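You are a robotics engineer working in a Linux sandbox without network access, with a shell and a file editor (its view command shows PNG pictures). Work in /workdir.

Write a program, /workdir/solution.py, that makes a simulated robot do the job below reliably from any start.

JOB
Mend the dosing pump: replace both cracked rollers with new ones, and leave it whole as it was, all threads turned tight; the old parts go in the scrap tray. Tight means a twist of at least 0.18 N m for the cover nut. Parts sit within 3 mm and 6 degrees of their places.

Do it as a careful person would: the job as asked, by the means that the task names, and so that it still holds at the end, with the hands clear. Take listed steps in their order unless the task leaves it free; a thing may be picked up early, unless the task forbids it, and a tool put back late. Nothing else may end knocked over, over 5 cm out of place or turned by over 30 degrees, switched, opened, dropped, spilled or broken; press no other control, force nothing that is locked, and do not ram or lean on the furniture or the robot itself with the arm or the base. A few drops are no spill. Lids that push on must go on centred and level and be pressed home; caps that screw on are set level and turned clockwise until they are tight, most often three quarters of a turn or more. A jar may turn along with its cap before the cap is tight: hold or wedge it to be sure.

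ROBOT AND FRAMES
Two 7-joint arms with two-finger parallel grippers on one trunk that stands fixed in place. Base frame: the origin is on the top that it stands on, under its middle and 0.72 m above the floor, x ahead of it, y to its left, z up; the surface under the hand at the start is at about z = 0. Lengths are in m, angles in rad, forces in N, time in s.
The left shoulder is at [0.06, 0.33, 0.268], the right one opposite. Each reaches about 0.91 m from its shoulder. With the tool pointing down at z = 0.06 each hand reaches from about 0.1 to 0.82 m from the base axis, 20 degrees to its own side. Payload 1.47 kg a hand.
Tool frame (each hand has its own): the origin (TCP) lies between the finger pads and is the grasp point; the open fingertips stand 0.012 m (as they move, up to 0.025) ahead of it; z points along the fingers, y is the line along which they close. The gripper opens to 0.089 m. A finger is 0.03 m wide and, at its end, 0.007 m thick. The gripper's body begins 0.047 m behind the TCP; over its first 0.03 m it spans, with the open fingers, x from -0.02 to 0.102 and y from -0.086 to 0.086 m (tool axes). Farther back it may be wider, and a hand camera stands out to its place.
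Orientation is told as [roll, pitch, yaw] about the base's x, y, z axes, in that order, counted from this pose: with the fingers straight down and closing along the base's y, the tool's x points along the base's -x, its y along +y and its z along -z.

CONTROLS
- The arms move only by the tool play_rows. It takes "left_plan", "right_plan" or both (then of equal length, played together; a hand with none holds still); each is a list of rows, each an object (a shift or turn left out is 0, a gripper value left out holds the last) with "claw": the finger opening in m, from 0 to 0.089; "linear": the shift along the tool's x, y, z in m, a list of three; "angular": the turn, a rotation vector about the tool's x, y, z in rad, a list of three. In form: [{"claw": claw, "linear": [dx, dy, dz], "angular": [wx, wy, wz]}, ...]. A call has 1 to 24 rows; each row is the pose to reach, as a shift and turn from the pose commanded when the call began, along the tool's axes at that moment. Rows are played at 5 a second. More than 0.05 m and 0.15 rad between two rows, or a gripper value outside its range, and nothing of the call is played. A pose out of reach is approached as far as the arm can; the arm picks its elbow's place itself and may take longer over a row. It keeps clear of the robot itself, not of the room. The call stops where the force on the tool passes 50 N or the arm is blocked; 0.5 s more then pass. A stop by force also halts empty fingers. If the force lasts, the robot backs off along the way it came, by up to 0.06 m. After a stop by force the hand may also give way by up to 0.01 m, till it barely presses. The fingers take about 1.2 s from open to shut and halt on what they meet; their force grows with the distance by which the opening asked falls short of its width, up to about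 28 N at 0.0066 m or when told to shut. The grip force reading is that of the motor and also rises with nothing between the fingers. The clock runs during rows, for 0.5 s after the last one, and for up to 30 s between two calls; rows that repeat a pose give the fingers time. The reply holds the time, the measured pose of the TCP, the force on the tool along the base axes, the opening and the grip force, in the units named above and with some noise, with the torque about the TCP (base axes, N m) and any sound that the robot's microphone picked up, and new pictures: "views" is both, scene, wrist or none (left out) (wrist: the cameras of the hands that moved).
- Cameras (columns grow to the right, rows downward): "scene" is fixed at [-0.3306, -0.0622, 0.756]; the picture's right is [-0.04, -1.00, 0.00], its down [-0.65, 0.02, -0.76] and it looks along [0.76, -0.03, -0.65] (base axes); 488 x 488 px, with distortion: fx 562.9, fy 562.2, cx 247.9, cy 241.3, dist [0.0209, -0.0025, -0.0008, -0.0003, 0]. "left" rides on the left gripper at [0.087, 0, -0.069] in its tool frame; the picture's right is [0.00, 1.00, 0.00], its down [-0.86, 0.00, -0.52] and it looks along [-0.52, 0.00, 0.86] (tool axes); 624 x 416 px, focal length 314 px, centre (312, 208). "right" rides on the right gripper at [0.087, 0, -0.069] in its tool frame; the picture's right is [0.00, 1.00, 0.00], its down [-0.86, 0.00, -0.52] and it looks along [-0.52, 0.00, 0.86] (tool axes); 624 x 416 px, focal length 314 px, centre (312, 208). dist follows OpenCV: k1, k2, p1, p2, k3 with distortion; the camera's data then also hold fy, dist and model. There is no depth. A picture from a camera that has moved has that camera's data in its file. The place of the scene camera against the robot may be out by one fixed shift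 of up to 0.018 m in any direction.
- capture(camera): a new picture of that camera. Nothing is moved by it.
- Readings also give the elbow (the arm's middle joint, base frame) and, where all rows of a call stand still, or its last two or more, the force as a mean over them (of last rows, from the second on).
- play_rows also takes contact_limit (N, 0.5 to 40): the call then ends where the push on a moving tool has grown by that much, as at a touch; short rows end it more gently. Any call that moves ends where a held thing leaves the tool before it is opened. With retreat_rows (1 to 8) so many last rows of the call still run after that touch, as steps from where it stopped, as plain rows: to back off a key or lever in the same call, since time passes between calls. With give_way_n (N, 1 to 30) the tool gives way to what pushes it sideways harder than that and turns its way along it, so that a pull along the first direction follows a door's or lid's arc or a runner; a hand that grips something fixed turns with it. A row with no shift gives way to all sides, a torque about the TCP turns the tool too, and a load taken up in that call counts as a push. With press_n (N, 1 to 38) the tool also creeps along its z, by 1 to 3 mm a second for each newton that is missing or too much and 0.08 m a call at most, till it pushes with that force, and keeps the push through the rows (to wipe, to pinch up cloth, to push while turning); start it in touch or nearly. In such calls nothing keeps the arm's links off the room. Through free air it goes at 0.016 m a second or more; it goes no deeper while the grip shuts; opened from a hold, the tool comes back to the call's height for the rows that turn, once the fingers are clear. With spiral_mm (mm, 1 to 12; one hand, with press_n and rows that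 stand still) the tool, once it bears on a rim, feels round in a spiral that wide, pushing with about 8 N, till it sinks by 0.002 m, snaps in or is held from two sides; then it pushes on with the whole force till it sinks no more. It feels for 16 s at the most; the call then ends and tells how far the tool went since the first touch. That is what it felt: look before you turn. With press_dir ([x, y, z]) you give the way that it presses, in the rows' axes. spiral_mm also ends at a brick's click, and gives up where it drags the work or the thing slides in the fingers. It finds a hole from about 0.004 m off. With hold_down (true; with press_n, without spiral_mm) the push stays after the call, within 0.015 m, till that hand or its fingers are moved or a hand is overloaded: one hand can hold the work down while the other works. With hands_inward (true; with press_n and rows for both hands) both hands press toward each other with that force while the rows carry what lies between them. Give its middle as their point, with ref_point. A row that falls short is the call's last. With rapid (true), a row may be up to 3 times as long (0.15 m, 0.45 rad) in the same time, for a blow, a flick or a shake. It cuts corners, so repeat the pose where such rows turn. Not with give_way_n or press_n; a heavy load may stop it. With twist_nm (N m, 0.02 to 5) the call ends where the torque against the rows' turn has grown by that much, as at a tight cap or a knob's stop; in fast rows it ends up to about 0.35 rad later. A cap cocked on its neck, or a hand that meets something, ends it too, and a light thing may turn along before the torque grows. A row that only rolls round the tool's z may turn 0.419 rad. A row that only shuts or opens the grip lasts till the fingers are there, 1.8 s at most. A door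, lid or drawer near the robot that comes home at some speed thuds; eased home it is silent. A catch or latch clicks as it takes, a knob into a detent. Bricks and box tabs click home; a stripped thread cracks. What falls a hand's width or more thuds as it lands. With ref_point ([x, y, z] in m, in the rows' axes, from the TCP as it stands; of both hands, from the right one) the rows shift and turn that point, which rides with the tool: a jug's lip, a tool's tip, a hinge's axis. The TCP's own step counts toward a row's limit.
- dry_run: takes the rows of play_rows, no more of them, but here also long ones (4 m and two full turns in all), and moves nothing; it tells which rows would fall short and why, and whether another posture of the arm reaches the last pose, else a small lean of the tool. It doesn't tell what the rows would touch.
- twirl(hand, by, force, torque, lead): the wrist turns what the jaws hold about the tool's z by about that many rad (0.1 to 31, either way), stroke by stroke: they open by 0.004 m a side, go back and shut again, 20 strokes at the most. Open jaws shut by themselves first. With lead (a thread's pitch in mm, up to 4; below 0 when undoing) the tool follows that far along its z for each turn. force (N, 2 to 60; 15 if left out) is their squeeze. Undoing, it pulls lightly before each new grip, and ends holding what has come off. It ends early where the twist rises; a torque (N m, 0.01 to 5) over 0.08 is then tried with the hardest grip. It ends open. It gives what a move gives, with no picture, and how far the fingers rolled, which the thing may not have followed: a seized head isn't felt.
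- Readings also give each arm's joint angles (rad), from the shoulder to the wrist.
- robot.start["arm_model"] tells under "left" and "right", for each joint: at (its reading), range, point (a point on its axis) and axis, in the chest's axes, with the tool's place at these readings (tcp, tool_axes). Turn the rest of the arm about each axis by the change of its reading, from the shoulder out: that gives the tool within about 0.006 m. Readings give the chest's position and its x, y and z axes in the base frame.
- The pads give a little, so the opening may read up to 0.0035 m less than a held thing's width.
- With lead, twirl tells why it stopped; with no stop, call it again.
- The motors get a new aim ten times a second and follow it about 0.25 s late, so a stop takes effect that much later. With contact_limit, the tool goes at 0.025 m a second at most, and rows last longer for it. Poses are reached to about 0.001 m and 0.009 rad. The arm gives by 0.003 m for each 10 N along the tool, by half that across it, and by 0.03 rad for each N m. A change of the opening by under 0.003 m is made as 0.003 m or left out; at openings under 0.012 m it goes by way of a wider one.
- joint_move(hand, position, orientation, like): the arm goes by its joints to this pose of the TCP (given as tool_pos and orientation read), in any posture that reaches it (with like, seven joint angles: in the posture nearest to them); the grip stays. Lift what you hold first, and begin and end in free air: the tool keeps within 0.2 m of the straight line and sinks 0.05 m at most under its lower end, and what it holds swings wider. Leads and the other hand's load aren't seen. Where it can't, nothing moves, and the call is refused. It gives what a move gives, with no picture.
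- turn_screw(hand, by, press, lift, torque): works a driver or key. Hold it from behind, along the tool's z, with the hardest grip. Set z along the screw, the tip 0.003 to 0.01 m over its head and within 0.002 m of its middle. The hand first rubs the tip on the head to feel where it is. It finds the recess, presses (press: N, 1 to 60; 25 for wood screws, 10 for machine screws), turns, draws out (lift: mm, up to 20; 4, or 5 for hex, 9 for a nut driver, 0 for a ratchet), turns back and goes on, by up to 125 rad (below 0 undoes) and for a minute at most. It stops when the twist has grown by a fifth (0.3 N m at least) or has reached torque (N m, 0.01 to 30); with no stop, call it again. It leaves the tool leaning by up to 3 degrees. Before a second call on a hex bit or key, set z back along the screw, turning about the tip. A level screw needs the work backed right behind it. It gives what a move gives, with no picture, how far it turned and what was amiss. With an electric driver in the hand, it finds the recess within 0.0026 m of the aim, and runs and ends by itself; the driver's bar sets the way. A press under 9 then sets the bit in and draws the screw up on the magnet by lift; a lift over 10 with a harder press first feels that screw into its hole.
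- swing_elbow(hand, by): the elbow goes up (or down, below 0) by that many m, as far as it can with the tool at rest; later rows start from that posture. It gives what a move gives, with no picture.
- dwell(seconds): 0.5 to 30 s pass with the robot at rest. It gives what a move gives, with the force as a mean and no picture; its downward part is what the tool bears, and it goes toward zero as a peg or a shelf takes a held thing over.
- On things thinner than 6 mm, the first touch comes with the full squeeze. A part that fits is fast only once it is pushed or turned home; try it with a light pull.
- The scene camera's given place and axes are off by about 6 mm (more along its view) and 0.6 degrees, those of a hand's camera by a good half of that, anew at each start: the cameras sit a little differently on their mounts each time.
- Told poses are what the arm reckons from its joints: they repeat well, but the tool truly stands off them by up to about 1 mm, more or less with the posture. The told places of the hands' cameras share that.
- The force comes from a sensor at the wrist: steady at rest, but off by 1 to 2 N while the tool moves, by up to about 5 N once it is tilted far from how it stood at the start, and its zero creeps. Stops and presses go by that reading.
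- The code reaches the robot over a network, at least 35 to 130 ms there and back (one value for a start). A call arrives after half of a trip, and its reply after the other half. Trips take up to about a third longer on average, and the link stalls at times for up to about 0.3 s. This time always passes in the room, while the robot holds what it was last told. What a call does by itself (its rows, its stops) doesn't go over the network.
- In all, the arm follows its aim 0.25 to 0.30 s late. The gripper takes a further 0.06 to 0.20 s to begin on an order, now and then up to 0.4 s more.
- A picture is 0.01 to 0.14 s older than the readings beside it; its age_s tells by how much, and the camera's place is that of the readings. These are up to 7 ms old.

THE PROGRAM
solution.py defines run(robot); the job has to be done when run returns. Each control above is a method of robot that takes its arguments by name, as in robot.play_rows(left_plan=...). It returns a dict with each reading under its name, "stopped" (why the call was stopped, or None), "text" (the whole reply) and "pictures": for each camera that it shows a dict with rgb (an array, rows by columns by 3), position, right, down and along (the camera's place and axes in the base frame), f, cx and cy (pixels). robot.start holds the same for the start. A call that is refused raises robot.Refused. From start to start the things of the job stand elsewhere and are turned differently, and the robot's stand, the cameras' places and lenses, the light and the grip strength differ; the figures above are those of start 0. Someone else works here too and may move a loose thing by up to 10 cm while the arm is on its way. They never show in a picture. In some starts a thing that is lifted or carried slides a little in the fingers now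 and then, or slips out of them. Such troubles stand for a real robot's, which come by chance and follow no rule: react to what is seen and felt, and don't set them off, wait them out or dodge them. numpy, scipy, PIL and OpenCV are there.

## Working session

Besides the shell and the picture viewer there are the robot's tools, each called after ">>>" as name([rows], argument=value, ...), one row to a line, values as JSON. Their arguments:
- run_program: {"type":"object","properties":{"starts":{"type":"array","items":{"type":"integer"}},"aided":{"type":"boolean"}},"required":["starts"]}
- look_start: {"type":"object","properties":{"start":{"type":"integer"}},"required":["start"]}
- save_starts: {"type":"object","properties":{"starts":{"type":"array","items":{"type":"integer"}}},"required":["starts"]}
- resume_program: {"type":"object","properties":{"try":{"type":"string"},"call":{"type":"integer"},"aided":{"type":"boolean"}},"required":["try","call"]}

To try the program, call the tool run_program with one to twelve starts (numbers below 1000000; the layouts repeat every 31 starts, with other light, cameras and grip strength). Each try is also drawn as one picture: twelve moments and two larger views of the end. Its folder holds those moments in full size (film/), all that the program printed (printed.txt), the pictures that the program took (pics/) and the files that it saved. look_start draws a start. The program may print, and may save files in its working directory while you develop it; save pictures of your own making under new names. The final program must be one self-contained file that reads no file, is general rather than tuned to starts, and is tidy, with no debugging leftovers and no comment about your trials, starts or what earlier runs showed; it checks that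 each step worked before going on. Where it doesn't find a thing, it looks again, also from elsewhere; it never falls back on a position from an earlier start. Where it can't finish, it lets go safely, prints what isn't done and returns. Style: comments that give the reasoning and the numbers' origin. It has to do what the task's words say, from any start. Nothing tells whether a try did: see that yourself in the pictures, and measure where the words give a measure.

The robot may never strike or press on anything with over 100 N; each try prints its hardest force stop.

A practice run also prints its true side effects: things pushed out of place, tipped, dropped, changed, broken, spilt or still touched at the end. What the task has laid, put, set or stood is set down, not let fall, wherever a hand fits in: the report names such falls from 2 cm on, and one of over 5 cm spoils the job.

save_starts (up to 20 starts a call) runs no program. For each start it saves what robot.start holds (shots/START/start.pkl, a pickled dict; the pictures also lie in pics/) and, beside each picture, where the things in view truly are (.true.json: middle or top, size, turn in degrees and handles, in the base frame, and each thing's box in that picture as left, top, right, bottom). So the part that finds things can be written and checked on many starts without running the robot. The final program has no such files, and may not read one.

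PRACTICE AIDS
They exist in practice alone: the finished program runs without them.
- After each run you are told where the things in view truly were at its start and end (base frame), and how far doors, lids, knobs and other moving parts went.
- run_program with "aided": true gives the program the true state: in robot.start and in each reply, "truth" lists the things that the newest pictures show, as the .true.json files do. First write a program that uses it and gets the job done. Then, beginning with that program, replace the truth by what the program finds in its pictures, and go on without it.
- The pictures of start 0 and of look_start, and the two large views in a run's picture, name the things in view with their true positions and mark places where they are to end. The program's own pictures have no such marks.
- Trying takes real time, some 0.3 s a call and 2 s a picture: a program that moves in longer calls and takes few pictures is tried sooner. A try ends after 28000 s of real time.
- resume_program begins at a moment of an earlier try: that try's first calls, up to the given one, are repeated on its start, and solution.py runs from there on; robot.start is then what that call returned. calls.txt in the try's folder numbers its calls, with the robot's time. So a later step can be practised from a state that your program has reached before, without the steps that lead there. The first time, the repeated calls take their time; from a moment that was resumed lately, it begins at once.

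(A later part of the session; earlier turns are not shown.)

```bash
cd /workdir && sed -n 1,470p dev/flow.py
```

```text
# ---------------------------------------------------------------- the hand among the things

HOVER = 0.045  # from this far short of a grip the camera sees the part clear of the fingers
LEAD = 0.001  # the pitch of the studs' thread
THREAD = 0.006  # how far a nut screws down from where it first sits on its stud


def heading(axes):
    return np.arctan2(axes[1, 0], axes[0, 0])


class Part:
    """A thing of the job. `seat` is its place in the pump.

    `where` is "pump", "bench" (standing on it), "astray" (known to lie anyhow else), "lost", "hand" or "tray".
    """

    def __init__(self, name, kind, top, yaw, where, seat=None, rise=0.0):
        self.name, self.kind, self.top, self.yaw, self.where = name, kind, np.array(top, float), yaw, where
        self.seat, self.seat_yaw = seat, yaw
        self.rise = rise  # how far it must rise from its seat to be 8 mm clear of its pin, shaft or stud
        # Of the last grip: the opening, its top's place and its axes in the tool frame, the hand's lean (pitch, roll)
        # that has it most nearly upright, its heading less the hand's at that lean, and whether it suits the pump.
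        self.width, self.offset, self.held_axes = kind.width, np.zeros(3), UPRIGHT
        self.lean, self.turn, self.true_grip = (0.0, 0.0), 0.0, False
        self.floor = None  # the height that it stands on, known while it is where the hand put it
        self.spot = None  # the room kept for it on the bench
        self.lie = None  # how it was last found after a search
        self.missed = False  # whether a look from over the grip has failed to show it since it was last moved

    def stand(self, top, yaw):
        if not self.kind.round:  # its ends look alike; it has turned the lesser way
            self.yaw += wrap(2 * (yaw - self.yaw)) / 2
        self.top, self.where = top, "bench"

    def note_grip(self, pose, axes, width):
        self.width, self.offset, self.held_axes = width, pose.axes.T @ (self.top - pose.place), pose.axes.T @ axes
        self.offset[1] = self.held_axes[1, 2] * self.kind.height / 2  # the jaws centre it
        self.lean = best_lean(self.held_axes[:, 2])[0]
        self.turn = heading(Pose(None, 0.0, *self.lean).axes @ self.held_axes)
        self.true_grip = self.where != "astray" and np.hypot(*self.lean) < 0.1

    def held_points(self):
        return self.offset + self.kind.skin @ self.held_axes.T

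    def solids(self):
        kind = self.kind
        if self.where in ("hand", "lost", "astray"):
            return []
        if kind is TRAY:  # four walls, 3 mm thick
            axes, (a, b) = turned(self.yaw), kind.half
            return [Solid(self.top + axes @ [x, y, 0], self.yaw, half) for s in (-1, 1)
                    for x, y, half in ((s * (a - 0.002), 0, (0.002, b)), (0, s * (b - 0.002), (a, 0.002)))]
        solids = [Solid(self.top, self.yaw, kind.half, kind.radius if kind.round else 0)]
        return solids + ([Solid(self.top - [0, 0, kind.height], self.yaw, kind.base)] if kind.base else [])


# The leans (pitch, roll) at which neither camera nor palm touches the bench before the fingers do.
LEANS = [(pitch / 20, roll / 20) for pitch in range(-13, 21) for roll in range(-10, 11)]
UP_AT_LEAN = np.array([Pose(None, 0.0, *lean).axes[2] for lean in LEANS])


def best_lean(up):
    """The lean that has this direction of the tool frame most nearly upward, and the angle that is left."""
    best = np.argmax(UP_AT_LEAN @ up)
    return LEANS[best], np.arccos(min(UP_AT_LEAN[best] @ up, 1))


def grip_pose(kind, top, yaw, pitch=0.0, shift=0.0):
    """The pose that grips a standing part `shift` off the fingers' middle; None if under 5 mm of it is held.

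    The fingertips go to their usual depth, or less deep if a leaning finger's corner would touch the bench.
    """
    depth = min(TIP - kind.hold, kind.tall - 0.015 * abs(np.sin(pitch)) - 0.0015)
    if depth - shift * np.tan(pitch) < 0.005:
        return None
    return Pose(top + at(shift * unit(yaw), -depth), yaw, pitch).backed(TIP)


def any_grips(kind, lie):
    """Grips on a part that lies anyhow, as (pose, cost, width). The cheapest let a lean of the hand stand it up."""
    floor = min(lie.points(kind.skin, kind)[:, 2].min(), 0.007)  # no floor is higher than the tray's
    spins = range(0, 360, 20 if kind.round else 90)
    for spin, sideways in [(spin, 0) for spin in spins] + [(0, 90), (0, -90)]:
        for tip in [0] if kind.base else range(0, 360, 10):  # the cover's plate leaves the fingers no play
            tool = Rot.from_euler("yxz", [tip, sideways, spin], degrees=True).as_matrix() @ UPRIGHT  # in the part's frame
            lean, width = Pose.of(None, lie.axes @ tool), np.ptp(kind.shape @ tool[:, 1])
            if not (-0.65 <= lean.pitch <= 1.0 and abs(lean.roll) <= 0.5 and width < 0.065) or (kind.base and sideways):
                continue
            release, left = min((best_lean(way * tool[2]) for way in kind.ways_up), key=lambda found: found[1])
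            up, body = Pose(None, 0.0, *release).axes[2], (kind.skin + [0, 0, kind.height / 2]) @ tool
            for shift, depth in product((0, -0.007, 0.007), (0.008, 0.005, 0.002, -0.002)):
                middle = np.array([shift, 0, TIP - depth])  # the part's, in the tool frame
                pose, bite = lean.moved_to(lie.middle - lean.axes @ middle), depth + abs(tool[2, 2]) * kind.height / 2
                hand = hand_points(width + 0.018)
                if bite > 0.004 and (pose.place[2] + hand @ lean.axes[2]).min() > floor + 0.0012 and not (kind.base and depth > 0.005):
                    # Let go up to 0.25 rad off the upright, or a few mm high, it still comes to stand.
                    fall = max(((middle + body) @ up).min() - (hand @ up).min(), 0)
                    yield pose, 0.06 * max(left - 0.25, 0) + 0.5 * fall + 0.3 * abs(shift) - 1.5 * min(bite, 0.009), width


class Hand:
    """The working hand with its camera, and what it knows of the things round it."""

    def __init__(self, robot):
        self.robot, self.arm, self.other = robot, Arm(robot, "left"), Arm(robot, "right")
        self.pump = self.map = self.held = self.came_from = None
        self.parts = []
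        # The feet of both arms and the mast between them.
        self.trunk = [Solid(at(place, 0.6), 0, (r, r), r) for place, r in
                      ((self.arm.shoulder, 0.063), (self.other.shoulder, 0.063), ((0, 0), 0.05))]

    def look(self):
        arm, pose = self.arm, self.arm.pose
        picture = self.robot.capture(camera=arm.side)["pictures"][arm.side]
        if arm.gains is None:
            arm.gains = white_balance(picture)
        return View(picture, arm.gains, arm.mount, [pose.place + body @ pose.axes.T for body in finger_bodies(arm.width)])

    def solids(self, skip=None):
        pump = self.pump
        pieces = Pump.PIECES if pump else []
        fixed = [Solid(pump.point(side, v, top), pump.yaw, half) for u, v, *half, top in pieces for side in {u, -u}]
        return fixed + [solid for part in self.parts if part is not skip for solid in part.solids()]

    def outside(self, opening):
        """Points on the hand and on its load, in the tool frame."""
        return np.vstack([hand_points(opening)] + ([self.held.held_points()] if self.held else []))

    def room(self, poses, outside, skip=None):
        """For each pose: how far, up to 4 cm, these points of the tool stay from known things, unknown things and the trunk."""
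        points = np.array([pose.place + outside @ pose.axes.T for pose in poses])
        lowest = points[..., 2].min(0)
        unknown = [thing for thing in (self.map, self.pump and self.pump.wall()) if thing]
        return [np.min([thing.distance(points[:, lowest < thing.height + 0.04]).min(1, initial=0.04) for thing in things]
                       + [np.full(len(poses), 0.04)], axis=0) for things in (self.solids(skip), unknown, self.trunk)]

    def ranked(self, choices, opening, skip):
        """Of (pose, cost) pairs the poses that touch nothing, best first: roomy, upright, easy on the wrist, well within reach."""
        arm = self.arm
        choices = [(pose, cost) for pose, cost in choices if pose]
        if not choices:
            return []
        poses, costs = zip(*choices)
        known, unknown, trunk = self.room(poses, self.outside(opening), skip)
        wrists = np.abs([arm.wrist_for(pose) for pose in poses])
        stretch = np.array([np.linalg.norm(arm.within_reach(pose).place - pose.place) for pose in poses])
        # The robot keeps the flange 0.2 m from the arm's own shoulder axis and 0.12 m from the other's.
        flanges = np.array([pose.backed(0.12).place[:2] for pose in poses])
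        own, foreign = (np.linalg.norm(flanges - shoulder, axis=1) for shoulder in (arm.shoulder, self.other.shoulder))
        score = (np.minimum(known, 0.015) + 0.5 * np.minimum(unknown, 0.035) + 0.3 * np.minimum(trunk, 0.025)
                 + 0.4 * np.minimum(own, 0.23) + 0.4 * np.minimum(foreign, 0.14) - stretch
                 - 0.02 * np.array([np.hypot(pose.pitch, pose.roll) for pose in poses])
                 - 0.0005 * wrists - 0.03 * np.maximum(wrists - 2.4, 0))
        # Over its foot an arm is 15 mm thinner all round; the dry run has the last word there.
        possible = (known > 0.0015) & (unknown > -0.02) & (trunk > -0.012) & (stretch < 0.012) & (own > 0.16) & (foreign > 0.1)
        return [poses[k] for k in np.argsort(np.array(costs) - score) if possible[k]]

    def level_leg(self, start, end, least, outside):
        """The stops of a level way between two poses, at the lowest height from `least` up that leaves 2 cm of room."""
        arm = self.arm
        for height in least + np.arange(0, 0.25, 0.015):
            first, last = (arm.within_reach(pose.at_height(height)) for pose in (start, end))
            poses = arm.path([first, last], 0.015, 0.15)[len(arm.path([first], 0.015, 0.15)) - 1:]
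            if np.min(self.room(poses, outside)[:2]) > 0.02:
                return [first, first, last, last]  # the arm lags and would cut a corner, so each is given twice
        return None

    def routes(self, goal, opening):
        """Ways to a pose as lists of stops: up, across and down."""
        arm, here = self.arm, self.arm.aimed
        outside = self.outside(max(opening, arm.width))[::3]
        wrists = (np.clip(arm.wrist, -WRIST_END, WRIST_END), arm.wrist_for(goal))
        # A way round leads farther from the trunk, where the hand has room to turn; out of a corner it leads back as it came.
        middle, hub = (here.place + goal.place) / 2, np.array([0.27, 0.0, 0.0])
        detours = [[], [arm.with_wrist(middle + [0.07, 0, 0], np.mean(wrists))], [here.moved_to(hub), goal.moved_to(hub)]]
        detours += [[self.came_from]] if self.came_from else []
        detours += [[arm.with_wrist(place, wrist) for wrist in wrists] for place in (hub, middle + [0.14, 0, 0])]
        for detour in detours:
            ends, least = [here] + detour + [goal], [here.place[2]] + [0.06] * len(detour) + [goal.place[2]]
            legs = [self.level_leg(ends[k], ends[k + 1], max(least[k:k + 2]), outside) for k in range(len(ends) - 1)]
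            if all(legs):
                yield sum(legs, []) + [goal]

    def approach(self, poses, back, opening=None):
        """Goes to `back` short of the first of these poses that the arm can get to, and returns that pose."""
        self.arm.mend_posture()
        trials = 0
        for pose in poses[:40]:
            for stops in self.routes(pose.backed(back), opening or 0):
                trials += 1
                all_the_way, gets_there = self.arm.trial(stops + [pose])
                if all_the_way:
                    try:
                        if self.go(stops, opening):
                            raise Failure("the %s arm was stopped on its way" % self.arm.side)
                    except NoWay:  # the dry run passed by a hair; the next pose gets its ways from here
                        break
                    if np.linalg.norm(stops[-4].place - stops[-3].place) > 0.05:
                        self.came_from = stops[-4]
                    return pose
                if not gets_there:
                    break
            if trials > 60:
                break
        raise NoWay("the %s arm has no way there" % self.arm.side)

    def go(self, stops, opening=None, **options):
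        stopped = self.arm.follow(stops, opening, **options)
        self.check_load()
        return stopped

    def check_load(self):
        """The jaws are told to shut, so they close in when the part is gone."""
        part = self.held
        if part and self.arm.width < part.width - 0.005:
            self.held, part.where, part.missed = None, "lost", False
            part.top, part.yaw = at(self.arm.aim, part.kind.tall), self.arm.pose.yaw + part.turn
            raise Failure("the %s slipped out of the fingers" % part.name)

    def lower(self, pose, force, slack=0.004):
        """Goes to the pose until something is touched; returns how far short of it the hand is."""
        for limit in (force, force + 2):  # the reading swings by 2 N in motion, so an early stop is tried once more
            stopped = self.go([pose], step=0.005, contact_limit=limit)
            short = (pose.place - self.arm.pose.place) @ pose.axes[:, 2]
            if not stopped or short < slack:
                break
        return short

    def back_off(self, distance, **options):
        return self.go([self.arm.aimed.backed(distance)], **options)

    def lower_round(self, part, pose):
        """Takes the open fingers down on both sides of a part."""
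        if self.lower(pose, 4) > 0.004:
            self.back_off(HOVER, step=0.015)
            raise Failure("something is in the way of the fingers at the " + part.name)

    def close_on(self, part, axes=None, width=None):
        """Shuts the fingers on a part: one that stands upright, unless its axes and its width in this grip are given."""
        width = width or part.kind.width
        closed = self.arm.grip(0)
        if abs(closed - width) > 0.0035:  # the pads give by that much
            self.arm.grip(max(closed, width) + 0.012)
            self.back_off(HOVER, step=0.015)
            part.where = "lost"
            raise Failure("the fingers closed to %.1f mm, which is not the %s" % (closed * 1000, part.name))
        part.note_grip(self.arm.pose, turned(part.yaw) if axes is None else axes, width)
        self.held, part.where = part, "hand"

    def let_go(self, where):
        part, pose = self.held, self.arm.pose
        self.held, part.where, part.missed = None, where, False
        part.top, part.yaw = pose.place + pose.axes @ part.offset, pose.yaw + part.turn
        self.arm.grip(part.width + 0.013)
        self.back_off(HOVER, step=0.015)

    def park(self, arm):
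        """Takes a hand far from the line of the mat, but not toward the wall, which is 0.39 m behind the pump."""
        pump = self.pump
        lane = np.array([pump.point(u, 0, 0)[:2] for u in np.arange(-0.4, 0.11, 0.05)])
        places = [arm.shoulder + reach * unit(angle) for reach in (0.26, 0.32, 0.38) for angle in np.radians(range(-45, 46, 10))]
        places.sort(key=lambda p: 9 * max(pump.local(p)[1] - 0.26, 0) - np.linalg.norm(lane - p, axis=1).min())
        # The right shoulder bulges toward the work unless it is flipped; that swing needs room behind.
        flip = arm.side == "right" and pump.local(arm.shoulder)[1] < 0.1
        for place in places[:4]:
            try:
                arm.mend_posture()
                arm.follow([arm.within_reach(Pose(at(arm.aim, 0.43), arm.aimed.yaw)),
                            arm.with_wrist(at(place, 0.43), np.clip(arm.wrist, -2.2, 2.2))], step=0.045)
                if flip:
                    arm.repose(at(place, 0.43), flipped=True)
                if not flip or abs(arm.joints[2]) > 2:
                    return
            except (Failure, self.robot.Refused):
                continue
        print("The %s arm could not be put quite out of the way." % arm.side)

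    def change_hands(self):
        self.park(self.arm)
        self.arm, self.other, self.came_from = self.other, self.arm, None
        if abs(self.arm.joints[2]) > 2:
            self.arm.repose(self.arm.aim)


# ---------------------------------------------------------------- getting to know the bench

class Surveyor(Hand):
    """Finds the things of the job, and finds them again."""

    def __init__(self, robot):
        super().__init__(robot)
        self.tray = None
        self.views, self.blocked = [], []
        self.main_arm = self.arm

    def look_down_on(self, place, height=0.36):
        """A picture from nearly straight over a place, or from as near to that as trunk and reach let the hand come."""
        arm = self.arm
        away = np.array([max(place[0], 0.23), place[1]]) - arm.shoulder
        place = at(arm.shoulder + away * max(0.28 / np.linalg.norm(away), 1), height)
        poses = [arm.within_reach(Pose(place, yaw, 0.45)) for yaw in (0, 0.5, -0.5, 1.0, np.pi)]
        self.approach([pose for pose in poses if abs(arm.wrist_for(pose)) < 3.0], 0, None if self.held else 0.04)
        return self.look()

    def look_closely(self, part, place):
        """Up to three close pictures of a place, from sides at least 0.5 rad apart and with nothing in front of it."""
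        # The place comes to lie a little over the picture's middle, clear of the fingers.
        camera, sight = np.array([0.087, 0, -0.069]), np.array([-0.42, 0, 0.907])
        views, sides = [], []
        for _ in range(3):
            choices = []
            for yaw, pitch, extra in product(np.radians(range(0, 360, 20)), (0, 0.45), (0, 0.07)):
                pose, distance = Pose(place, yaw, pitch), 0.17 + part.kind.radius + extra
                side = -pose.axes @ sight
                if all(side @ other < np.cos(0.5) for other in sides):
                    hidden = self.clearance(place + np.arange(0.02, 0.2, 0.01)[:, None] * side, part).min() < 0.005
                    pose = pose.moved_to(place - pose.axes @ camera + distance * side)
                    choices.append((pose, 0.1 * extra + 0.02 * hidden + 0.001 * abs(self.arm.wrist_for(pose) - self.arm.wrist)))
            try:
                sides.append(-self.approach(self.ranked(choices, 0.04, None), 0, 0.04).axes @ sight)
            except NoWay:
                break
            views.append(self.look())
        return views

    def looks(self, places, height=0.36):
        """Pictures from over those of the places that the hand can get to, one by one."""
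        for place in places:
            try:
                yield self.look_down_on(place, height)
            except NoWay:
                continue

    def find_pump(self, lookouts):
        self.go([Pose(at(self.arm.aim, max(self.arm.aim[2], 0.38)), self.arm.aimed.yaw)])
        self.views = []
        for view in self.looks(lookouts, 0.38):
            self.views.append(view)
            pump = spot_pump(view)
            facing = pump.facing(self.views) if pump else 0
            if abs(facing) > 0.3:
                self.pump = Pump(pump.place, pump.yaw + np.pi * (facing < 0))
                return
        raise Failure("the pump is not to be seen")

    def measure_pump(self):
        """Looks at the pump closely from opposite sides, which gives its place and the camera's true mount."""
        views, aside = [], at(unit(self.other.bearing(self.pump.place)), 0)
        for turns in ((1, 0.5, 1.5), (-1, -0.5, -1.5), (0, 2), (2, 0)):
            poses = [Pose(self.pump.point(0, 0, 0.19) + shift * aside, self.pump.yaw + turn * np.pi / 2)
                     for shift in (0, 0.04) for turn in turns]
            try:
                self.approach([pose for pose in poses if abs(self.arm.wrist_for(pose)) < WRIST_END], 0, 0.045)
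            except NoWay:
                continue
            views.append(self.look())
            if len(views) >= 2:
                pump, mount, share = fit_pump(views, self.pump, np.zeros(6), 1.0, (20, 10, 5, 3, 3))
                if share > 0.55:
                    self.pump, self.arm.mount = Pump(pump.place, pump.yaw + np.pi * (pump.facing(views) < 0)), mount
                    return
        raise Failure("the pump's place could not be measured")

    def list_parts(self):
        """The closed pump's parts, at the heights of this model."""
        pump = self.pump

        def part(name, kind, u, v, top, rise, turn=0.0):
            self.parts.append(Part(name, kind, pump.point(u, v, top), pump.yaw + turn, "pump", pump.point(u, v, top), rise))
            return self.parts[-1]

        self.nuts = [part("nut", NUT, side * Pump.STUD, 0, 0.127, 0.020) for side in (-1, 1)]
        self.cover = part("cover", COVER, 0, 0, 0.125, 0.082, np.pi / 2)
        self.cap = part("rotor cap", CAP, 0, Pump.ROTOR, 0.101, 0.020)
        self.bar = part("rotor bar", BAR, 0, Pump.ROTOR, 0.087, 0.027)
        self.old_rollers = [part("cracked roller", OLD_ROLLER, side * Pump.PIN, Pump.ROTOR, 0.077, 0.041) for side in (-1, 1)]

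    def loose(self, views, kind, skip=None):
        """Sightings on the bench, best first, that are neither a known thing, nor print, nor twice the same."""
        taken = [solid for solid in self.solids(skip) if solid.top[2] > 0.04] + self.trunk
        taken += [solid for part in self.parts if part is not skip and part.kind is kind for solid in part.solids()]
        found = []
        for seen in sorted((seen for view in views for seen in sightings(view, kind, skip and skip.floor)),
                           key=lambda seen: -seen.share):
            if (all(solid.beside(seen.top) > 0.002 for solid in taken)
                    and all(np.linalg.norm(seen.top - other.top) > max(0.015, kind.radius) for other in found)
                    and (self.map is None or self.map.look_up(self.map.in_clutter, seen.top) < 0.025)):
                found.append(seen)
        return found

    def survey(self):
        """Finds the tray and the new rollers, and maps the free bench."""
        for view in self.views:
            view.set_mount(self.arm.mount)
        lookouts = [(0.02, -0.02), (-0.3, -0.02), (-0.12, -0.12), (0.05, 0.15), (-0.45, 0.05), (0.08, -0.17), (-0.15, 0.1),
                    (-0.35, -0.15)]
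        pump_parts = self.parts
        for count, view in enumerate(self.looks([self.pump.point(u, v, 0) for u, v in lookouts])):
            self.views.append(view)
            if count == 0:
                continue
            self.map, self.parts = None, pump_parts
            trays = self.loose(self.views, TRAY)[:1]
            known = self.solids() + self.trunk + [Solid(seen.top, seen.yaw, TRAY.half) for seen in trays]
            self.map = BenchMap(self.views, known, self.pump)
            rollers = self.loose(self.views, NEW_ROLLER)[:2]
            if trays and len(rollers) == 2:
                self.tray = Part("scrap tray", TRAY, trays[0].top, trays[0].yaw, "bench")
                self.new_rollers = [Part("new roller", NEW_ROLLER, seen.top, self.pump.yaw, "bench", old.seat, old.rise)
                                    for seen, old in zip(rollers, self.old_rollers)]
                self.parts = pump_parts + [self.tray] + self.new_rollers
                spots = self.free_spots(self.cover)
                if spots:  # the largest part has the first choice
                    self.cover.spot = Solid(at(spots[0][0], COVER.tall), spots[0][1], COVER.base)
                    return
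        raise Failure("there is no room on the bench for the cover" if self.tray else
                      "the scrap tray and two new rollers were not all found")

    def free_spots(self, part):
        """(place, heading, cost) on the bare bench with room for a part and the fingers; roomy and near to the pump first."""
        kind, bench = part.kind, self.map
        kept = [other.spot for other in self.parts if other is not part and other.spot and other.where == "pump"]
        things = self.solids(part) + kept + self.blocked + [Solid(self.tray.top, self.tray.yaw, TRAY.half)]
        gaps = np.min([solid.beside(bench.cells) for solid in things] + [-bench.in_unknown], axis=0)
        trunk = np.min([solid.beside(bench.cells) for solid in self.trunk], axis=0)
        # An arm folds to 0.2 m and, lifting, stretches to 0.69 m; the bench ends 0.37 m before the pump.
        strain = np.max([np.abs(np.linalg.norm(bench.cells[..., :2] - arm.shoulder, axis=2) - 0.445)
                         for arm in (self.arm, self.main_arm)], axis=0)
        handy = (strain < 0.215) & (trunk > 0.09) & (np.abs(self.pump.local(bench.cells)[..., 1]) < 0.26)
        cramped = np.maximum(0.13 - trunk, 0) + np.maximum(0.15 - bench.cells[..., 0], 0) + np.maximum(strain - 0.16, 0)
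        way = np.linalg.norm(bench.cells[..., :2] - self.pump.place, axis=2) + 3 * cramped
        yaws, costs = np.radians([0] if kind.round else range(0, 180, 15)), []
        for yaw in yaws:
            foot = Solid(np.zeros(3), yaw, kind.base or kind.half, kind.radius if kind.round else 0)
            gap, room, even_room, from_trunk = (bench.least_under(image, foot)
                                                for image in (gaps, bench.room, bench.even_room, trunk))
            # On the mat's edge a small part would lean; the cover does so by 1.4 degrees only.
            cost = way + (0.2 if kind is COVER else 0.8) * (even_room < 0.007) + 10 * np.maximum(0.045 - gap, 0)
            costs.append(np.where(handy & (gap > 0.012) & (room > 0) & (from_trunk > 0.02), cost, np.inf))
        costs, spots = np.dstack(costs), []
        for _ in range(20):
            cell = np.unravel_index(np.argmin(costs), costs.shape)[:2]
            spots += [(bench.cells[cell], yaws[k], costs[cell][k]) for k in np.argsort(costs[cell]) if costs[cell][k] < np.inf]
            costs[np.linalg.norm(bench.cells - bench.cells[cell], axis=2) < 0.035] = np.inf
        return spots

    def recognise(self, part, view):
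        """Takes the part's place from the picture, if that shows it standing within the 10 cm that it may be moved, or so."""
        near = [seen for seen in self.loose([view], part.kind, part) if np.linalg.norm(seen.top - part.top) < 0.13]
        if not near:  # its patch may run into a neighbour's, or a lean spoil some of its outline
            near = [seen for seen in [settle(view, part.kind, part.top, part.yaw)] if seen.share > 0.6]
        if near:
            seen = min(near, key=lambda seen: np.linalg.norm(seen.top - part.top))
            if np.linalg.norm(seen.top - part.top) > 0.008:
                part.floor = None
            part.stand(seen.top, seen.yaw)
        return bool(near)

    def clearance(self, points, part):
        """How far points are from the bench and from the known things other than this part."""
        return np.min([solid.distance(points) for solid in self.solids(part) + self.trunk] + [points[..., 2] - MAT / 2], axis=0)

    def resting(self, part, ray, axes):
        """How a part that is turned this way comes to rest when it is let down along a ray (points, downward)."""
        kind, lie = part.kind, Lie(np.zeros(3), axes)
        sunk = -lie.points(kind.skin, kind)[:, 2].min()
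        return Lie(ray[np.argmax(np.append(self.clearance(ray - [0, 0, sunk], part)[:-1], 0) <= 0)], axes)
```

```bash
cd /workdir && sed -n 471,930p dev/flow.py
```

```text
    def suspects(self, part, view):
        """Where a picture from above shows something like the part, as (rough lie, ray to it), the likeliest first."""
        kind, examination, found = part.kind, Examination([view], part.kind), []
        twins = [other.top for other in self.parts if other is not part and other.kind is kind and other.solids()]
        standing = [view.project(seen.top) for seen in self.loose([view], kind, part)]
        for pixel in standing + list(peaks(patches(view, kind, view.place[2] - 0.04), 0.2)[:60]):
            ray = view.on_plane(pixel, np.arange(0.17, 0.004, -0.001)[:, None])  # nothing rests higher than a perched cover
            place = self.resting(part, ray, np.eye(3)).middle
            if (place[2] < ray[0, 2] and self.map.look_up(self.map.in_clutter, place) < 0.02
                    and np.linalg.norm(place - view.place) < 0.6 and abs(self.pump.local(place)[1]) < Pump.WALL
                    and all(np.linalg.norm(place[:2] - top[:2]) > 1.2 * kind.radius for top in twins)):
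                starts = [self.resting(part, ray, axes) for axes in attitudes(kind)]
                found.append((examination.best(starts, 4 if kind.round else 8), ray))
        return sorted(found, key=lambda pair: np.linalg.norm(pair[0].middle[:2] - part.top[:2]) - pair[0].merit)

    def examine(self, part, views, ray):
        """How the part lies, by close pictures, if it is somewhere on this ray."""
        kind, examination, free = part.kind, Examination(views, part.kind), self.clearance(ray, part)
        likely = sum(view.at_points(patches(view, kind, 0.17 + kind.radius), ray) for view in views)
        middle = ray[np.argmax(likely - 20 * np.maximum(free - kind.tall, 0) - 9 * (free < 0))]  # not in the air, not in a thing
        starts = [self.resting(part, ray, axes) for axes in attitudes(kind)]
        starts += [examination.nestled(Lie(middle, axes)) for axes in attitudes(kind)]
        if np.linalg.norm(ray - part.seat, axis=1).min() < 0.03:
            starts.append(Lie(part.seat - [0, 0, kind.height / 2], turned(part.seat_yaw)))
        return examination.top_up(examination.best(starts, 8 if kind.round else 12))

    def lookouts(self, place):
        """Pictures from over a place, first with the camera over it and then the hand, and from all along the bench."""
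        yield from self.looks([place + [0.09, 0, 0], place], 0.3)
        along = ((-0.15, 0), (0.08, 0), (-0.35, 0), (-0.15, -0.17), (-0.15, 0.15), (0.08, 0.18), (0.08, -0.17))
        yield from self.looks([self.pump.point(u, v, 0) for u, v in along])

    def search(self, part):
        """Finds a part wherever and however it lies.

        A part in clear sight has a merit of 1.35 or more, one half hidden about 1.1, and look-alikes less than 1.
        """
        part.where, part.floor, tried, best = "lost", None, [], Lie(None, None)
        for view in self.lookouts(part.top):
            fresh = ((rough, ray) for rough, ray in self.suspects(part, view)
                     if rough.merit > 0.6 and all(np.linalg.norm(rough.middle[:2] - place[:2]) > 0.02 for place in tried))
            for rough, ray in islice(fresh, 3):
                tried.append(rough.middle)
                views = self.look_closely(part, rough.middle)
                if views:
                    best = max(best, self.examine(part, views + [view] * (len(views) < 2), ray), key=lambda lie: lie.merit)
                if best.merit > 1.35:
                    break
            if best.merit > 1.0:
                return self.note_lie(part, best)
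        raise Failure("the %s is not to be seen" % part.name)

    @staticmethod
    def note_lie(part, lie):
        """Tells from its lie whether a part is in its seat, stands on the bench or is astray."""
        kind, lowest = part.kind, lie.points(part.kind.skin, part.kind)[:, 2].min()
        # Its height is what the pictures tell least well, but it cannot hover over the bench or be sunk in it.
        if lowest < 0.008:
            lie = lie._replace(middle=lie.middle + [0, 0, np.clip(lowest, 0, MAT + 0.002) - lowest])
        if kind.round:  # the grips count from a level x axis
            lie = lie._replace(axes=Rot.from_euler("xz", [lie.tilt, heading(lie.axes[:, 2:]) + np.pi / 2]).as_matrix())
        elif lie.axes[:2, 0] @ unit(part.yaw) < 0:
            lie = lie._replace(axes=lie.axes * [-1, -1, 1])
        part.lie, part.top, part.where = lie, lie.points(np.zeros(3), kind), "astray"
        off = part.top - part.seat - [0, 0, np.clip(part.top[2] - part.seat[2], 0, THREAD) * (kind is NUT)]
        if lie.tilt < 0.15 and np.linalg.norm(off) < 0.0035:
            part.top, part.yaw, part.where = part.top - off, part.seat_yaw, "pump"
        elif lie.tilt < 0.12 and lowest < MAT + 0.002 and not part.missed:
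            part.stand(at(part.top, kind.tall + MAT / 2), heading(lie.axes))

    def find_tray(self):
        """Looks for the tray anew; what is in it has gone along."""
        tray = self.tray
        top, yaw = tray.top, tray.yaw
        if not any(self.recognise(tray, view) for view in self.lookouts(top)):
            raise Failure("the scrap tray is not to be seen")
        for part in self.parts:
            if part.where == "tray":
                part.top = tray.top + turned(tray.yaw - yaw) @ (part.top - top)

    def shows(self, part, top, yaw):
        """Whether a new picture shows the part within 4 mm of that place."""
        seen = settle(self.look(), part.kind, top, yaw)
        return seen.share > 0.4 and np.linalg.norm(seen.top - top) < 0.004


# ---------------------------------------------------------------- the job

class Mechanic(Surveyor):
    """The steps of the job."""

    # -------- taking and laying down

    def seat_poses(self, part, lift=0.0):
        """Grips at a part's seat. The fingers close across the rotor, where the pump has room for them."""
        if part.kind is NUT:
            poses = [self.arm.with_wrist(part.seat, wrist) for wrist in (0, 0.8, -0.8, 1.6, -1.6, 2.3, -2.3)]
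        elif part is self.held and not part.kind.round:
            poses = [Pose(part.seat, part.seat_yaw - part.turn + turn) for turn in ((0, np.pi) if part.kind is BAR else (0,))]
        else:
            poses = sorted((Pose(part.seat, part.seat_yaw + turn) for turn in (0, np.pi)),
                           key=lambda pose: abs(self.arm.wrist_for(pose)))
        offset = part.offset if part is self.held else [0, 0, part.kind.hold]
        return [pose.moved_to(part.seat + [0, 0, lift] - pose.axes @ offset) for pose in poses]

    def take_out(self, part):
        """Takes a part that is not screwed on straight up out of the pump."""
        pose = self.approach(self.seat_poses(part), HOVER, part.kind.width + 0.013)
        self.lower_round(part, pose)
        self.close_on(part)
        if self.back_off(part.rise, step=0.005, contact_limit=25):  # the cap pops at under 10 N
            self.go([pose], step=0.005, contact_limit=5)
            self.let_go("pump")
            raise Failure("the %s does not come off" % part.name)

    def hover_over(self, part):
        """Goes to HOVER short of the best grip on a part that stands on the bench, and returns that grip's pose.

        A round part in a corner is gripped with a lean and little play; any other as it was in the pump.
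        """
        kind = part.kind
        if kind.round:
            leans = [(0.0, 0.0)] + [(pitch, shift) for pitch in (-0.35, -0.55, 0.5, 0.9) for shift in (0.0, -0.007, 0.007)]
            choices = [(grip_pose(kind, part.top, yaw, pitch, shift), 0.3 * abs(shift))
                       for yaw in np.radians(range(0, 360, 10)) for pitch, shift in leans]
        else:
            choices = [(grip_pose(kind, part.top, part.yaw + turn), -0.01 * np.cos(turn + part.turn)) for turn in (0, np.pi)]
        return self.open_over(part, choices, kind.width)

    def open_over(self, part, choices, width):
        """Goes to HOVER short of the best of these grips with 9 mm of play for each finger, or else with 4 mm."""
        try:
            return self.approach(self.ranked(choices, width + 0.018, part), HOVER, width + 0.018)
        except NoWay:
            return self.approach(self.ranked(choices, width + 0.008, part), HOVER, width + 0.008)

    def pick_up(self, part):
        """Takes a part from the bench. It may be moved at any time, so it is looked at from above and between the fingers."""
        for _ in range(6):
            pose = self.hover_over(part)
            top, yaw, view = part.top, part.yaw, self.look()
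            if not self.recognise(part, view):
                part.where, part.missed = "lost", True
                return
            if np.linalg.norm(part.top - top) < 0.008 and abs(part.yaw - yaw) < 0.2:
                pose = pose._replace(place=pose.place + part.top - top, yaw=pose.yaw + part.yaw - yaw)
                self.go([pose.backed(0.03)], step=0.01)
                self.lower_round(part, pose)
                if self.shows(part, part.top, part.yaw):
                    self.close_on(part)
                    # With its foot on the mat's edge a small part leans by up to 20 degrees, and stays so in the fingers.
                    if part.floor is None and part.kind is not COVER and 0.12 < mat_share(view, part.kind, part.top) < 0.6:
                        part.true_grip = False
                    self.back_off(0.02, step=0.007)
                    return
                self.back_off(HOVER, step=0.015)
        part.where, part.missed = "lost", True

    def gather(self, part):
        """Takes a part that lies anyhow, and lifts it straight up, clear of any pin or stud that it may have caught on."""
        kind, grips = part.kind, list(any_grips(part.kind, part.lie))
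        for width in sorted({round(width, 3) for _, _, width in grips},
                            key=lambda width: min(cost for _, cost, other in grips if round(other, 3) == width)):
            try:
                pose = self.open_over(part, [(pose, cost) for pose, cost, other in grips if round(other, 3) == width], width)
                break
            except NoWay:
                continue
        else:
            raise NoWay("the fingers cannot get at the " + part.name)
        lie = min((part.lie, part.lie.upside_down())[:len(kind.ways_up)], key=lambda lie: best_lean(pose.axes.T @ lie.axes[:, 2])[1])
        part.top = lie.points(np.zeros(3), kind)
        self.lower_round(part, pose)
        self.close_on(part, lie.axes, width)
        if self.go([pose.moved_to(pose.place + [0, 0, part.rise])], step=0.005, contact_limit=15):
            self.go([pose], step=0.005, contact_limit=5)
            self.let_go("lost")
            raise Failure("the %s is stuck" % part.name)
        self.lay_aside(part)
        # A part that has been stood up may have toppled, and a nut or cap may have been taken the wrong way round.
        part.top[2], part.floor = kind.tall + MAT / 2, None
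        if lie.tilt > 0.5:
            part.where = "lost"

    def fetch(self, part):
        """Has the other hand bring a part that the working hand cannot get at."""
        self.change_hands()
        try:
            self.search(part)
            for _ in range(2):
                if part.where in ("bench", "astray"):
                    (self.pick_up if part.where == "bench" else self.gather)(part)
                if part.where != "lost":
                    break
                self.search(part)
        finally:
            self.empty_hand()
            self.change_hands()

    def advance(self, part):
        """The next step from wherever the part is toward having it upright in the fingers or, from there, on the bench."""
        steps = {"pump": self.unscrew if part.kind is NUT else self.take_out, "bench": self.pick_up, "astray": self.gather,
                 "lost": self.search, "hand": self.lay_aside}
        try:
            steps[part.where](part)
        except NoWay:
            if part.where not in ("bench", "astray"):
                raise
            self.fetch(part)

    def set_down(self, pose, where):
        """Lowers the held part from over the pose until it stands, and lets go."""
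        part = self.held
        # The pose is for the bench itself; on the mat the part stands 3 mm sooner, having slid perhaps 10 mm sooner.
        self.lower(pose.moved_to(pose.place - [0, 0, 0.005]), 3, 0.010)
        short = self.arm.pose.place[2] - pose.place[2]
        if not -0.004 < short < 0.016:
            self.blocked.append(Solid(at(pose.place, 0), 0, (0.01, 0.01)))
            self.back_off(0.03)
            raise Failure("the %s does not come to stand where it should" % part.name)
        self.let_go(where)

    def standing_pose(self, place, yaw):
        """The pose that has the held part as upright as it can be, with it or a finger touching down at that place."""
        part = self.held
        pose = Pose(place, yaw, *part.lean)
        middle = pose.axes @ (part.offset - part.held_axes[:, 2] * part.kind.tall / 2)
        return pose.moved_to(place - at(middle, (self.outside(self.arm.width) @ pose.axes[2]).min()))

    def set_down_at(self, places, opening, back):
        """Goes to `back` short of the best of these (place, yaw, cost) for the held part, and returns that pose."""
        poses = [(self.standing_pose(place, yaw), cost) for place, yaw, cost in places]
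        choices = [(pose, cost + 0.001 * abs(self.arm.wrist_for(pose) - self.arm.wrist)) for pose, cost in poses]
        return self.approach(self.ranked(choices, opening, self.held), back)

    def lay_aside(self, part):
        places = [(spot, yaw, 0.05 * cost) for spot, along, cost in self.free_spots(part)
                  for yaw in (np.radians(range(0, 360, 20)) if part.kind.round else along - part.turn + np.array([0, np.pi]))]
        if not places:
            raise Failure("there is no room on the bench for the " + part.name)
        self.set_down(self.set_down_at(places, self.arm.width + 0.016, 0.025), "bench")
        part.floor = MAT * (part.top[2] - part.kind.tall > MAT / 2)

    def empty_hand(self):
        """Lays down what the hand still holds: on a free spot or, failing that, on whatever is right under it."""
        try:
            if self.held:
                self.lay_aside(self.held)
        except (Failure, self.robot.Refused):
            if self.held:
                self.lower(self.arm.aimed.at_height(0.02), 3)
                self.let_go("lost")

    def scrap(self, part):
        """Stands an old roller in the tray, whose floor is 4 mm thick."""
        tray = self.tray
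        for _ in range(4):
            places = [(tray.top + turned(tray.yaw) @ [x, y, 0.004 - TRAY.tall], yaw, 0.01 * np.hypot(x, y))
                      for x in np.linspace(-0.045, 0.045, 5) for y in np.linspace(-0.03, 0.03, 3)
                      for yaw in np.radians(range(0, 360, 30))]
            pose = self.set_down_at(places, self.arm.width + 0.013, 0.11)
            seen = settle(self.look(), TRAY, tray.top, tray.yaw, (8, 4, 3))
            if seen.share > 0.45 and np.linalg.norm(seen.top - tray.top) < 0.006:
                self.go([pose.backed(0.035)])
                return self.set_down(pose, "tray")
            self.find_tray()
        raise Failure("the scrap tray is never where it was last seen")

    # -------- putting in

    def check_grip(self, part):
        """A part that has slid in the fingers would miss its pin; in a true grip it is seen within 1.5 mm."""
        pose = self.arm.pose
        top = pose.place + pose.axes @ part.offset
        seen = settle(self.look(), part.kind, top, pose.yaw + part.turn, (12, 6, 3))
        if seen.share > 0.6 and np.linalg.norm(seen.top - top) > 0.0035:
            raise Failure("the %s has slid in the fingers" % part.name)

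    def put_in(self, part):
        """Lowers the held part onto its pins, shaft or studs, down to its seat; a nut to where its thread begins."""
        lift = THREAD * (part.kind is NUT)
        pose = self.approach(self.seat_poses(part, lift), part.rise)
        self.check_grip(part)
        self.arm.heard = ""
        short = self.lower(pose.backed(-0.002), 4, 0.005) - 0.002
        for _ in range(2):
            if short > 0.0025:  # it stands on a tip; the chamfers lead in from 1.5 mm, a spiral from 4 mm
                self.arm.press(6, 5, spiral_mm=4)
                self.check_load()
                short = self.arm.pose.place[2] - pose.place[2]
        # On a tip a part stands 6 mm high or more; in its seat it may seem 3 mm high if the mat was misjudged.
        if short > 0.0045 or (part.kind is CAP and not self.snap()):
            self.go([pose.backed(part.rise)], step=0.005)
            raise Failure("the %s does not go home" % part.name)
        self.let_go("pump")
        self.check_seat(part, lift)

    def snap(self):
        """Presses ever harder until the snap is heard."""
        for force in (12, 18, 24):
            self.arm.press(force, 8)
            self.check_load()
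            if "snap" in self.arm.heard:
                return True
        return False

    def check_seat(self, part, lift=0.0):
        """Makes sure, if need be from other sides, that the part has stayed where it was let go."""
        part.top, part.yaw = part.seat + [0, 0, lift], part.seat_yaw
        if not self.shows(part, part.top, part.yaw):
            self.search(part)
            if part.where != "pump":
                raise Failure("the %s is not in its seat" % part.name)

    # -------- the nuts

    def reach_for(self, nut):
        """Takes the open fingers to a nut on its stud. Returns the wrist's angles at the clockwise and the other end."""
        self.lower_round(nut, self.approach(self.seat_poses(nut, nut.top[2] - nut.seat[2]), HOVER, NUT.width + 0.012))
        ends = [self.arm.wrist - self.arm.free_roll(way) for way in (1, -1)]
        if ends[1] - ends[0] < 1.0:
            raise Failure("the hand has no room to turn at the nut")
        return ends

    def regrip(self, nut, wrist):
        """Opens by 4 mm a side, rolls back to that wrist angle and shuts again."""
        if self.held:
            self.held, nut.where = None, "pump"
            self.arm.grip(NUT.width + 0.008)
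        self.arm.roll(self.arm.wrist - wrist)
        self.close_on(nut)

    def screw(self, nut, angle, **options):
        nut.top[2] -= self.arm.roll(angle, LEAD, **options) * LEAD / (2 * np.pi)

    def unscrew(self, nut):
        clockwise, anticlockwise = self.reach_for(nut)
        for _ in range(80):
            self.regrip(nut, clockwise)
            self.screw(nut, self.arm.wrist - anticlockwise)
            risen = nut.top[2] - nut.seat[2]
            if risen > THREAD + 0.0002:
                here = self.arm.aimed
                if not self.back_off(0.004, step=0.001, contact_limit=5):
                    self.back_off(nut.rise, step=0.005)
                    return
                self.go([here])
            if risen > 2 * THREAD:
                break
        self.let_go("pump")
        nut.top = nut.seat + [0, 0, THREAD / 2]
        raise Failure("the nut does not come off")

    def wind_up(self, nut, end, zero, twists):
        """Turns on in steps, noting the twist after each, until the nut is tight, the stroke ends or nothing bears.

        Tight is the 0.18 N m asked for and three times a reading's noise, thrice over. The pads let the nut
        slip at 0.3 to 0.45 N m, so with a weak grip ten steps of slipping over 0.23 N m have to do.
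        """
        idle = 0
        for _ in range(int((self.arm.wrist - end) / 0.15)):
            self.screw(nut, 0.15)
            twists.append(self.arm.read("ft_torque")[2] - zero)
            over = lambda least: sum(twist > least for twist in twists)
            if over(0.28) >= 3 or (over(0.23) >= 3 and over(0.15) >= 10):
                return True
            idle = 0 if twists[-1] > 0.1 else idle + 1
            if idle > 7:
                break
        return False

    def tighten(self, nut):
        clockwise, anticlockwise = self.reach_for(nut)
        zero, twists = np.mean([self.robot.dwell(seconds=0.5)[self.arm.side + "_ft_torque"][2] for _ in range(3)]), []
        for _ in range(80):
            self.regrip(nut, anticlockwise)
            bears = max(twists[-3:], default=0) > 0.1
            if not bears:
                self.screw(nut, self.arm.wrist - clockwise, twist_nm=0.1)
            if (bears or self.arm.reply["stopped"]) and self.wind_up(nut, clockwise, zero, twists):
                self.let_go("pump")
                return self.check_seat(nut)
            if nut.top[2] < nut.seat[2] - 0.002:
                break
        self.let_go("pump")
        nut.top = nut.seat + [0, 0, THREAD / 2]
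        raise Failure("the nut turns without getting tight")

    # -------- whole steps

    def remove(self, part):
        for _ in range(14):
            if part.where == "hand" and part.kind is OLD_ROLLER and part.true_grip:
                return self.scrap(part)
            self.advance(part)
            if part.where == "bench" and part.kind is not OLD_ROLLER:
                return None
        raise Failure("the %s cannot be laid away" % part.name)

    def fit(self, part):
        for _ in range(14):
            if part.where == "hand" and part.true_grip:
                part.true_grip = False  # if this fails, the next try begins with a new grip
                self.put_in(part)
                return self.tighten(part) if part.kind is NUT else None
            self.advance(part)
        raise Failure("the %s cannot be gripped from above" % part.name)

    def attempt(self, step, *arguments):
        """Does a step, and again from the state that it was left in if it fails."""
        for left in range(4, -1, -1):
            try:
                return step(*arguments)
            except (Failure, self.robot.Refused) as why:
                if not left:
                    raise
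                print("Trying again:", why)

    def prepare(self):
        """The left hand, which starts over the work, does the job unless a nut lies beyond its reach."""
        side = self.arm.aim[1]
        self.attempt(self.find_pump, [(0.25, side), (0.25, side - 0.15), (0.4, side - 0.1), (0.3, side + 0.2), (0.5, side + 0.1)])
        if max(np.linalg.norm(top[:2] - self.arm.shoulder) for _, top, _ in self.pump.marks()) > 0.69:
            self.change_hands()
            self.main_arm = self.arm
            self.attempt(self.find_pump, [self.pump.point(u, v, 0) for u, v in ((-0.03, -0.02), (0.05, 0), (-0.1, 0.05))])
        else:
            self.park(self.other)
        self.attempt(self.measure_pump)
        self.list_parts()
        self.survey()
        return ([(self.remove, part) for part in self.nuts + [self.cover, self.cap, self.bar] + self.old_rollers]
                + [(self.fit, part) for part in self.new_rollers + [self.bar, self.cap, self.cover] + self.nuts])

    def leave(self):
        """Puts down what is held and takes the hand up, clear of the work."""
        self.empty_hand()
        arm = self.arm
        self.approach([arm.within_reach(arm.aimed.at_height(max(arm.aim[2], 0.28))), arm.with_wrist(np.array([0.3, 0, 0.33]), 0)], 0)


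def run(robot):
    mechanic, steps = Mechanic(robot), None
    try:
        steps = mechanic.prepare()
        while steps:
            mechanic.attempt(*steps[0])
            del steps[0]
        print("The pump is mended.")
    except (Failure, robot.Refused) as why:
        print("Stopped:", why)
        print("Not done:", ", ".join("%s %s" % (step.__name__, part.name) for step, part in steps) if steps else "the whole job")
    try:
        mechanic.leave()
    except (Failure, robot.Refused) as why:
        print("The hand could not be taken clear:", why)
```

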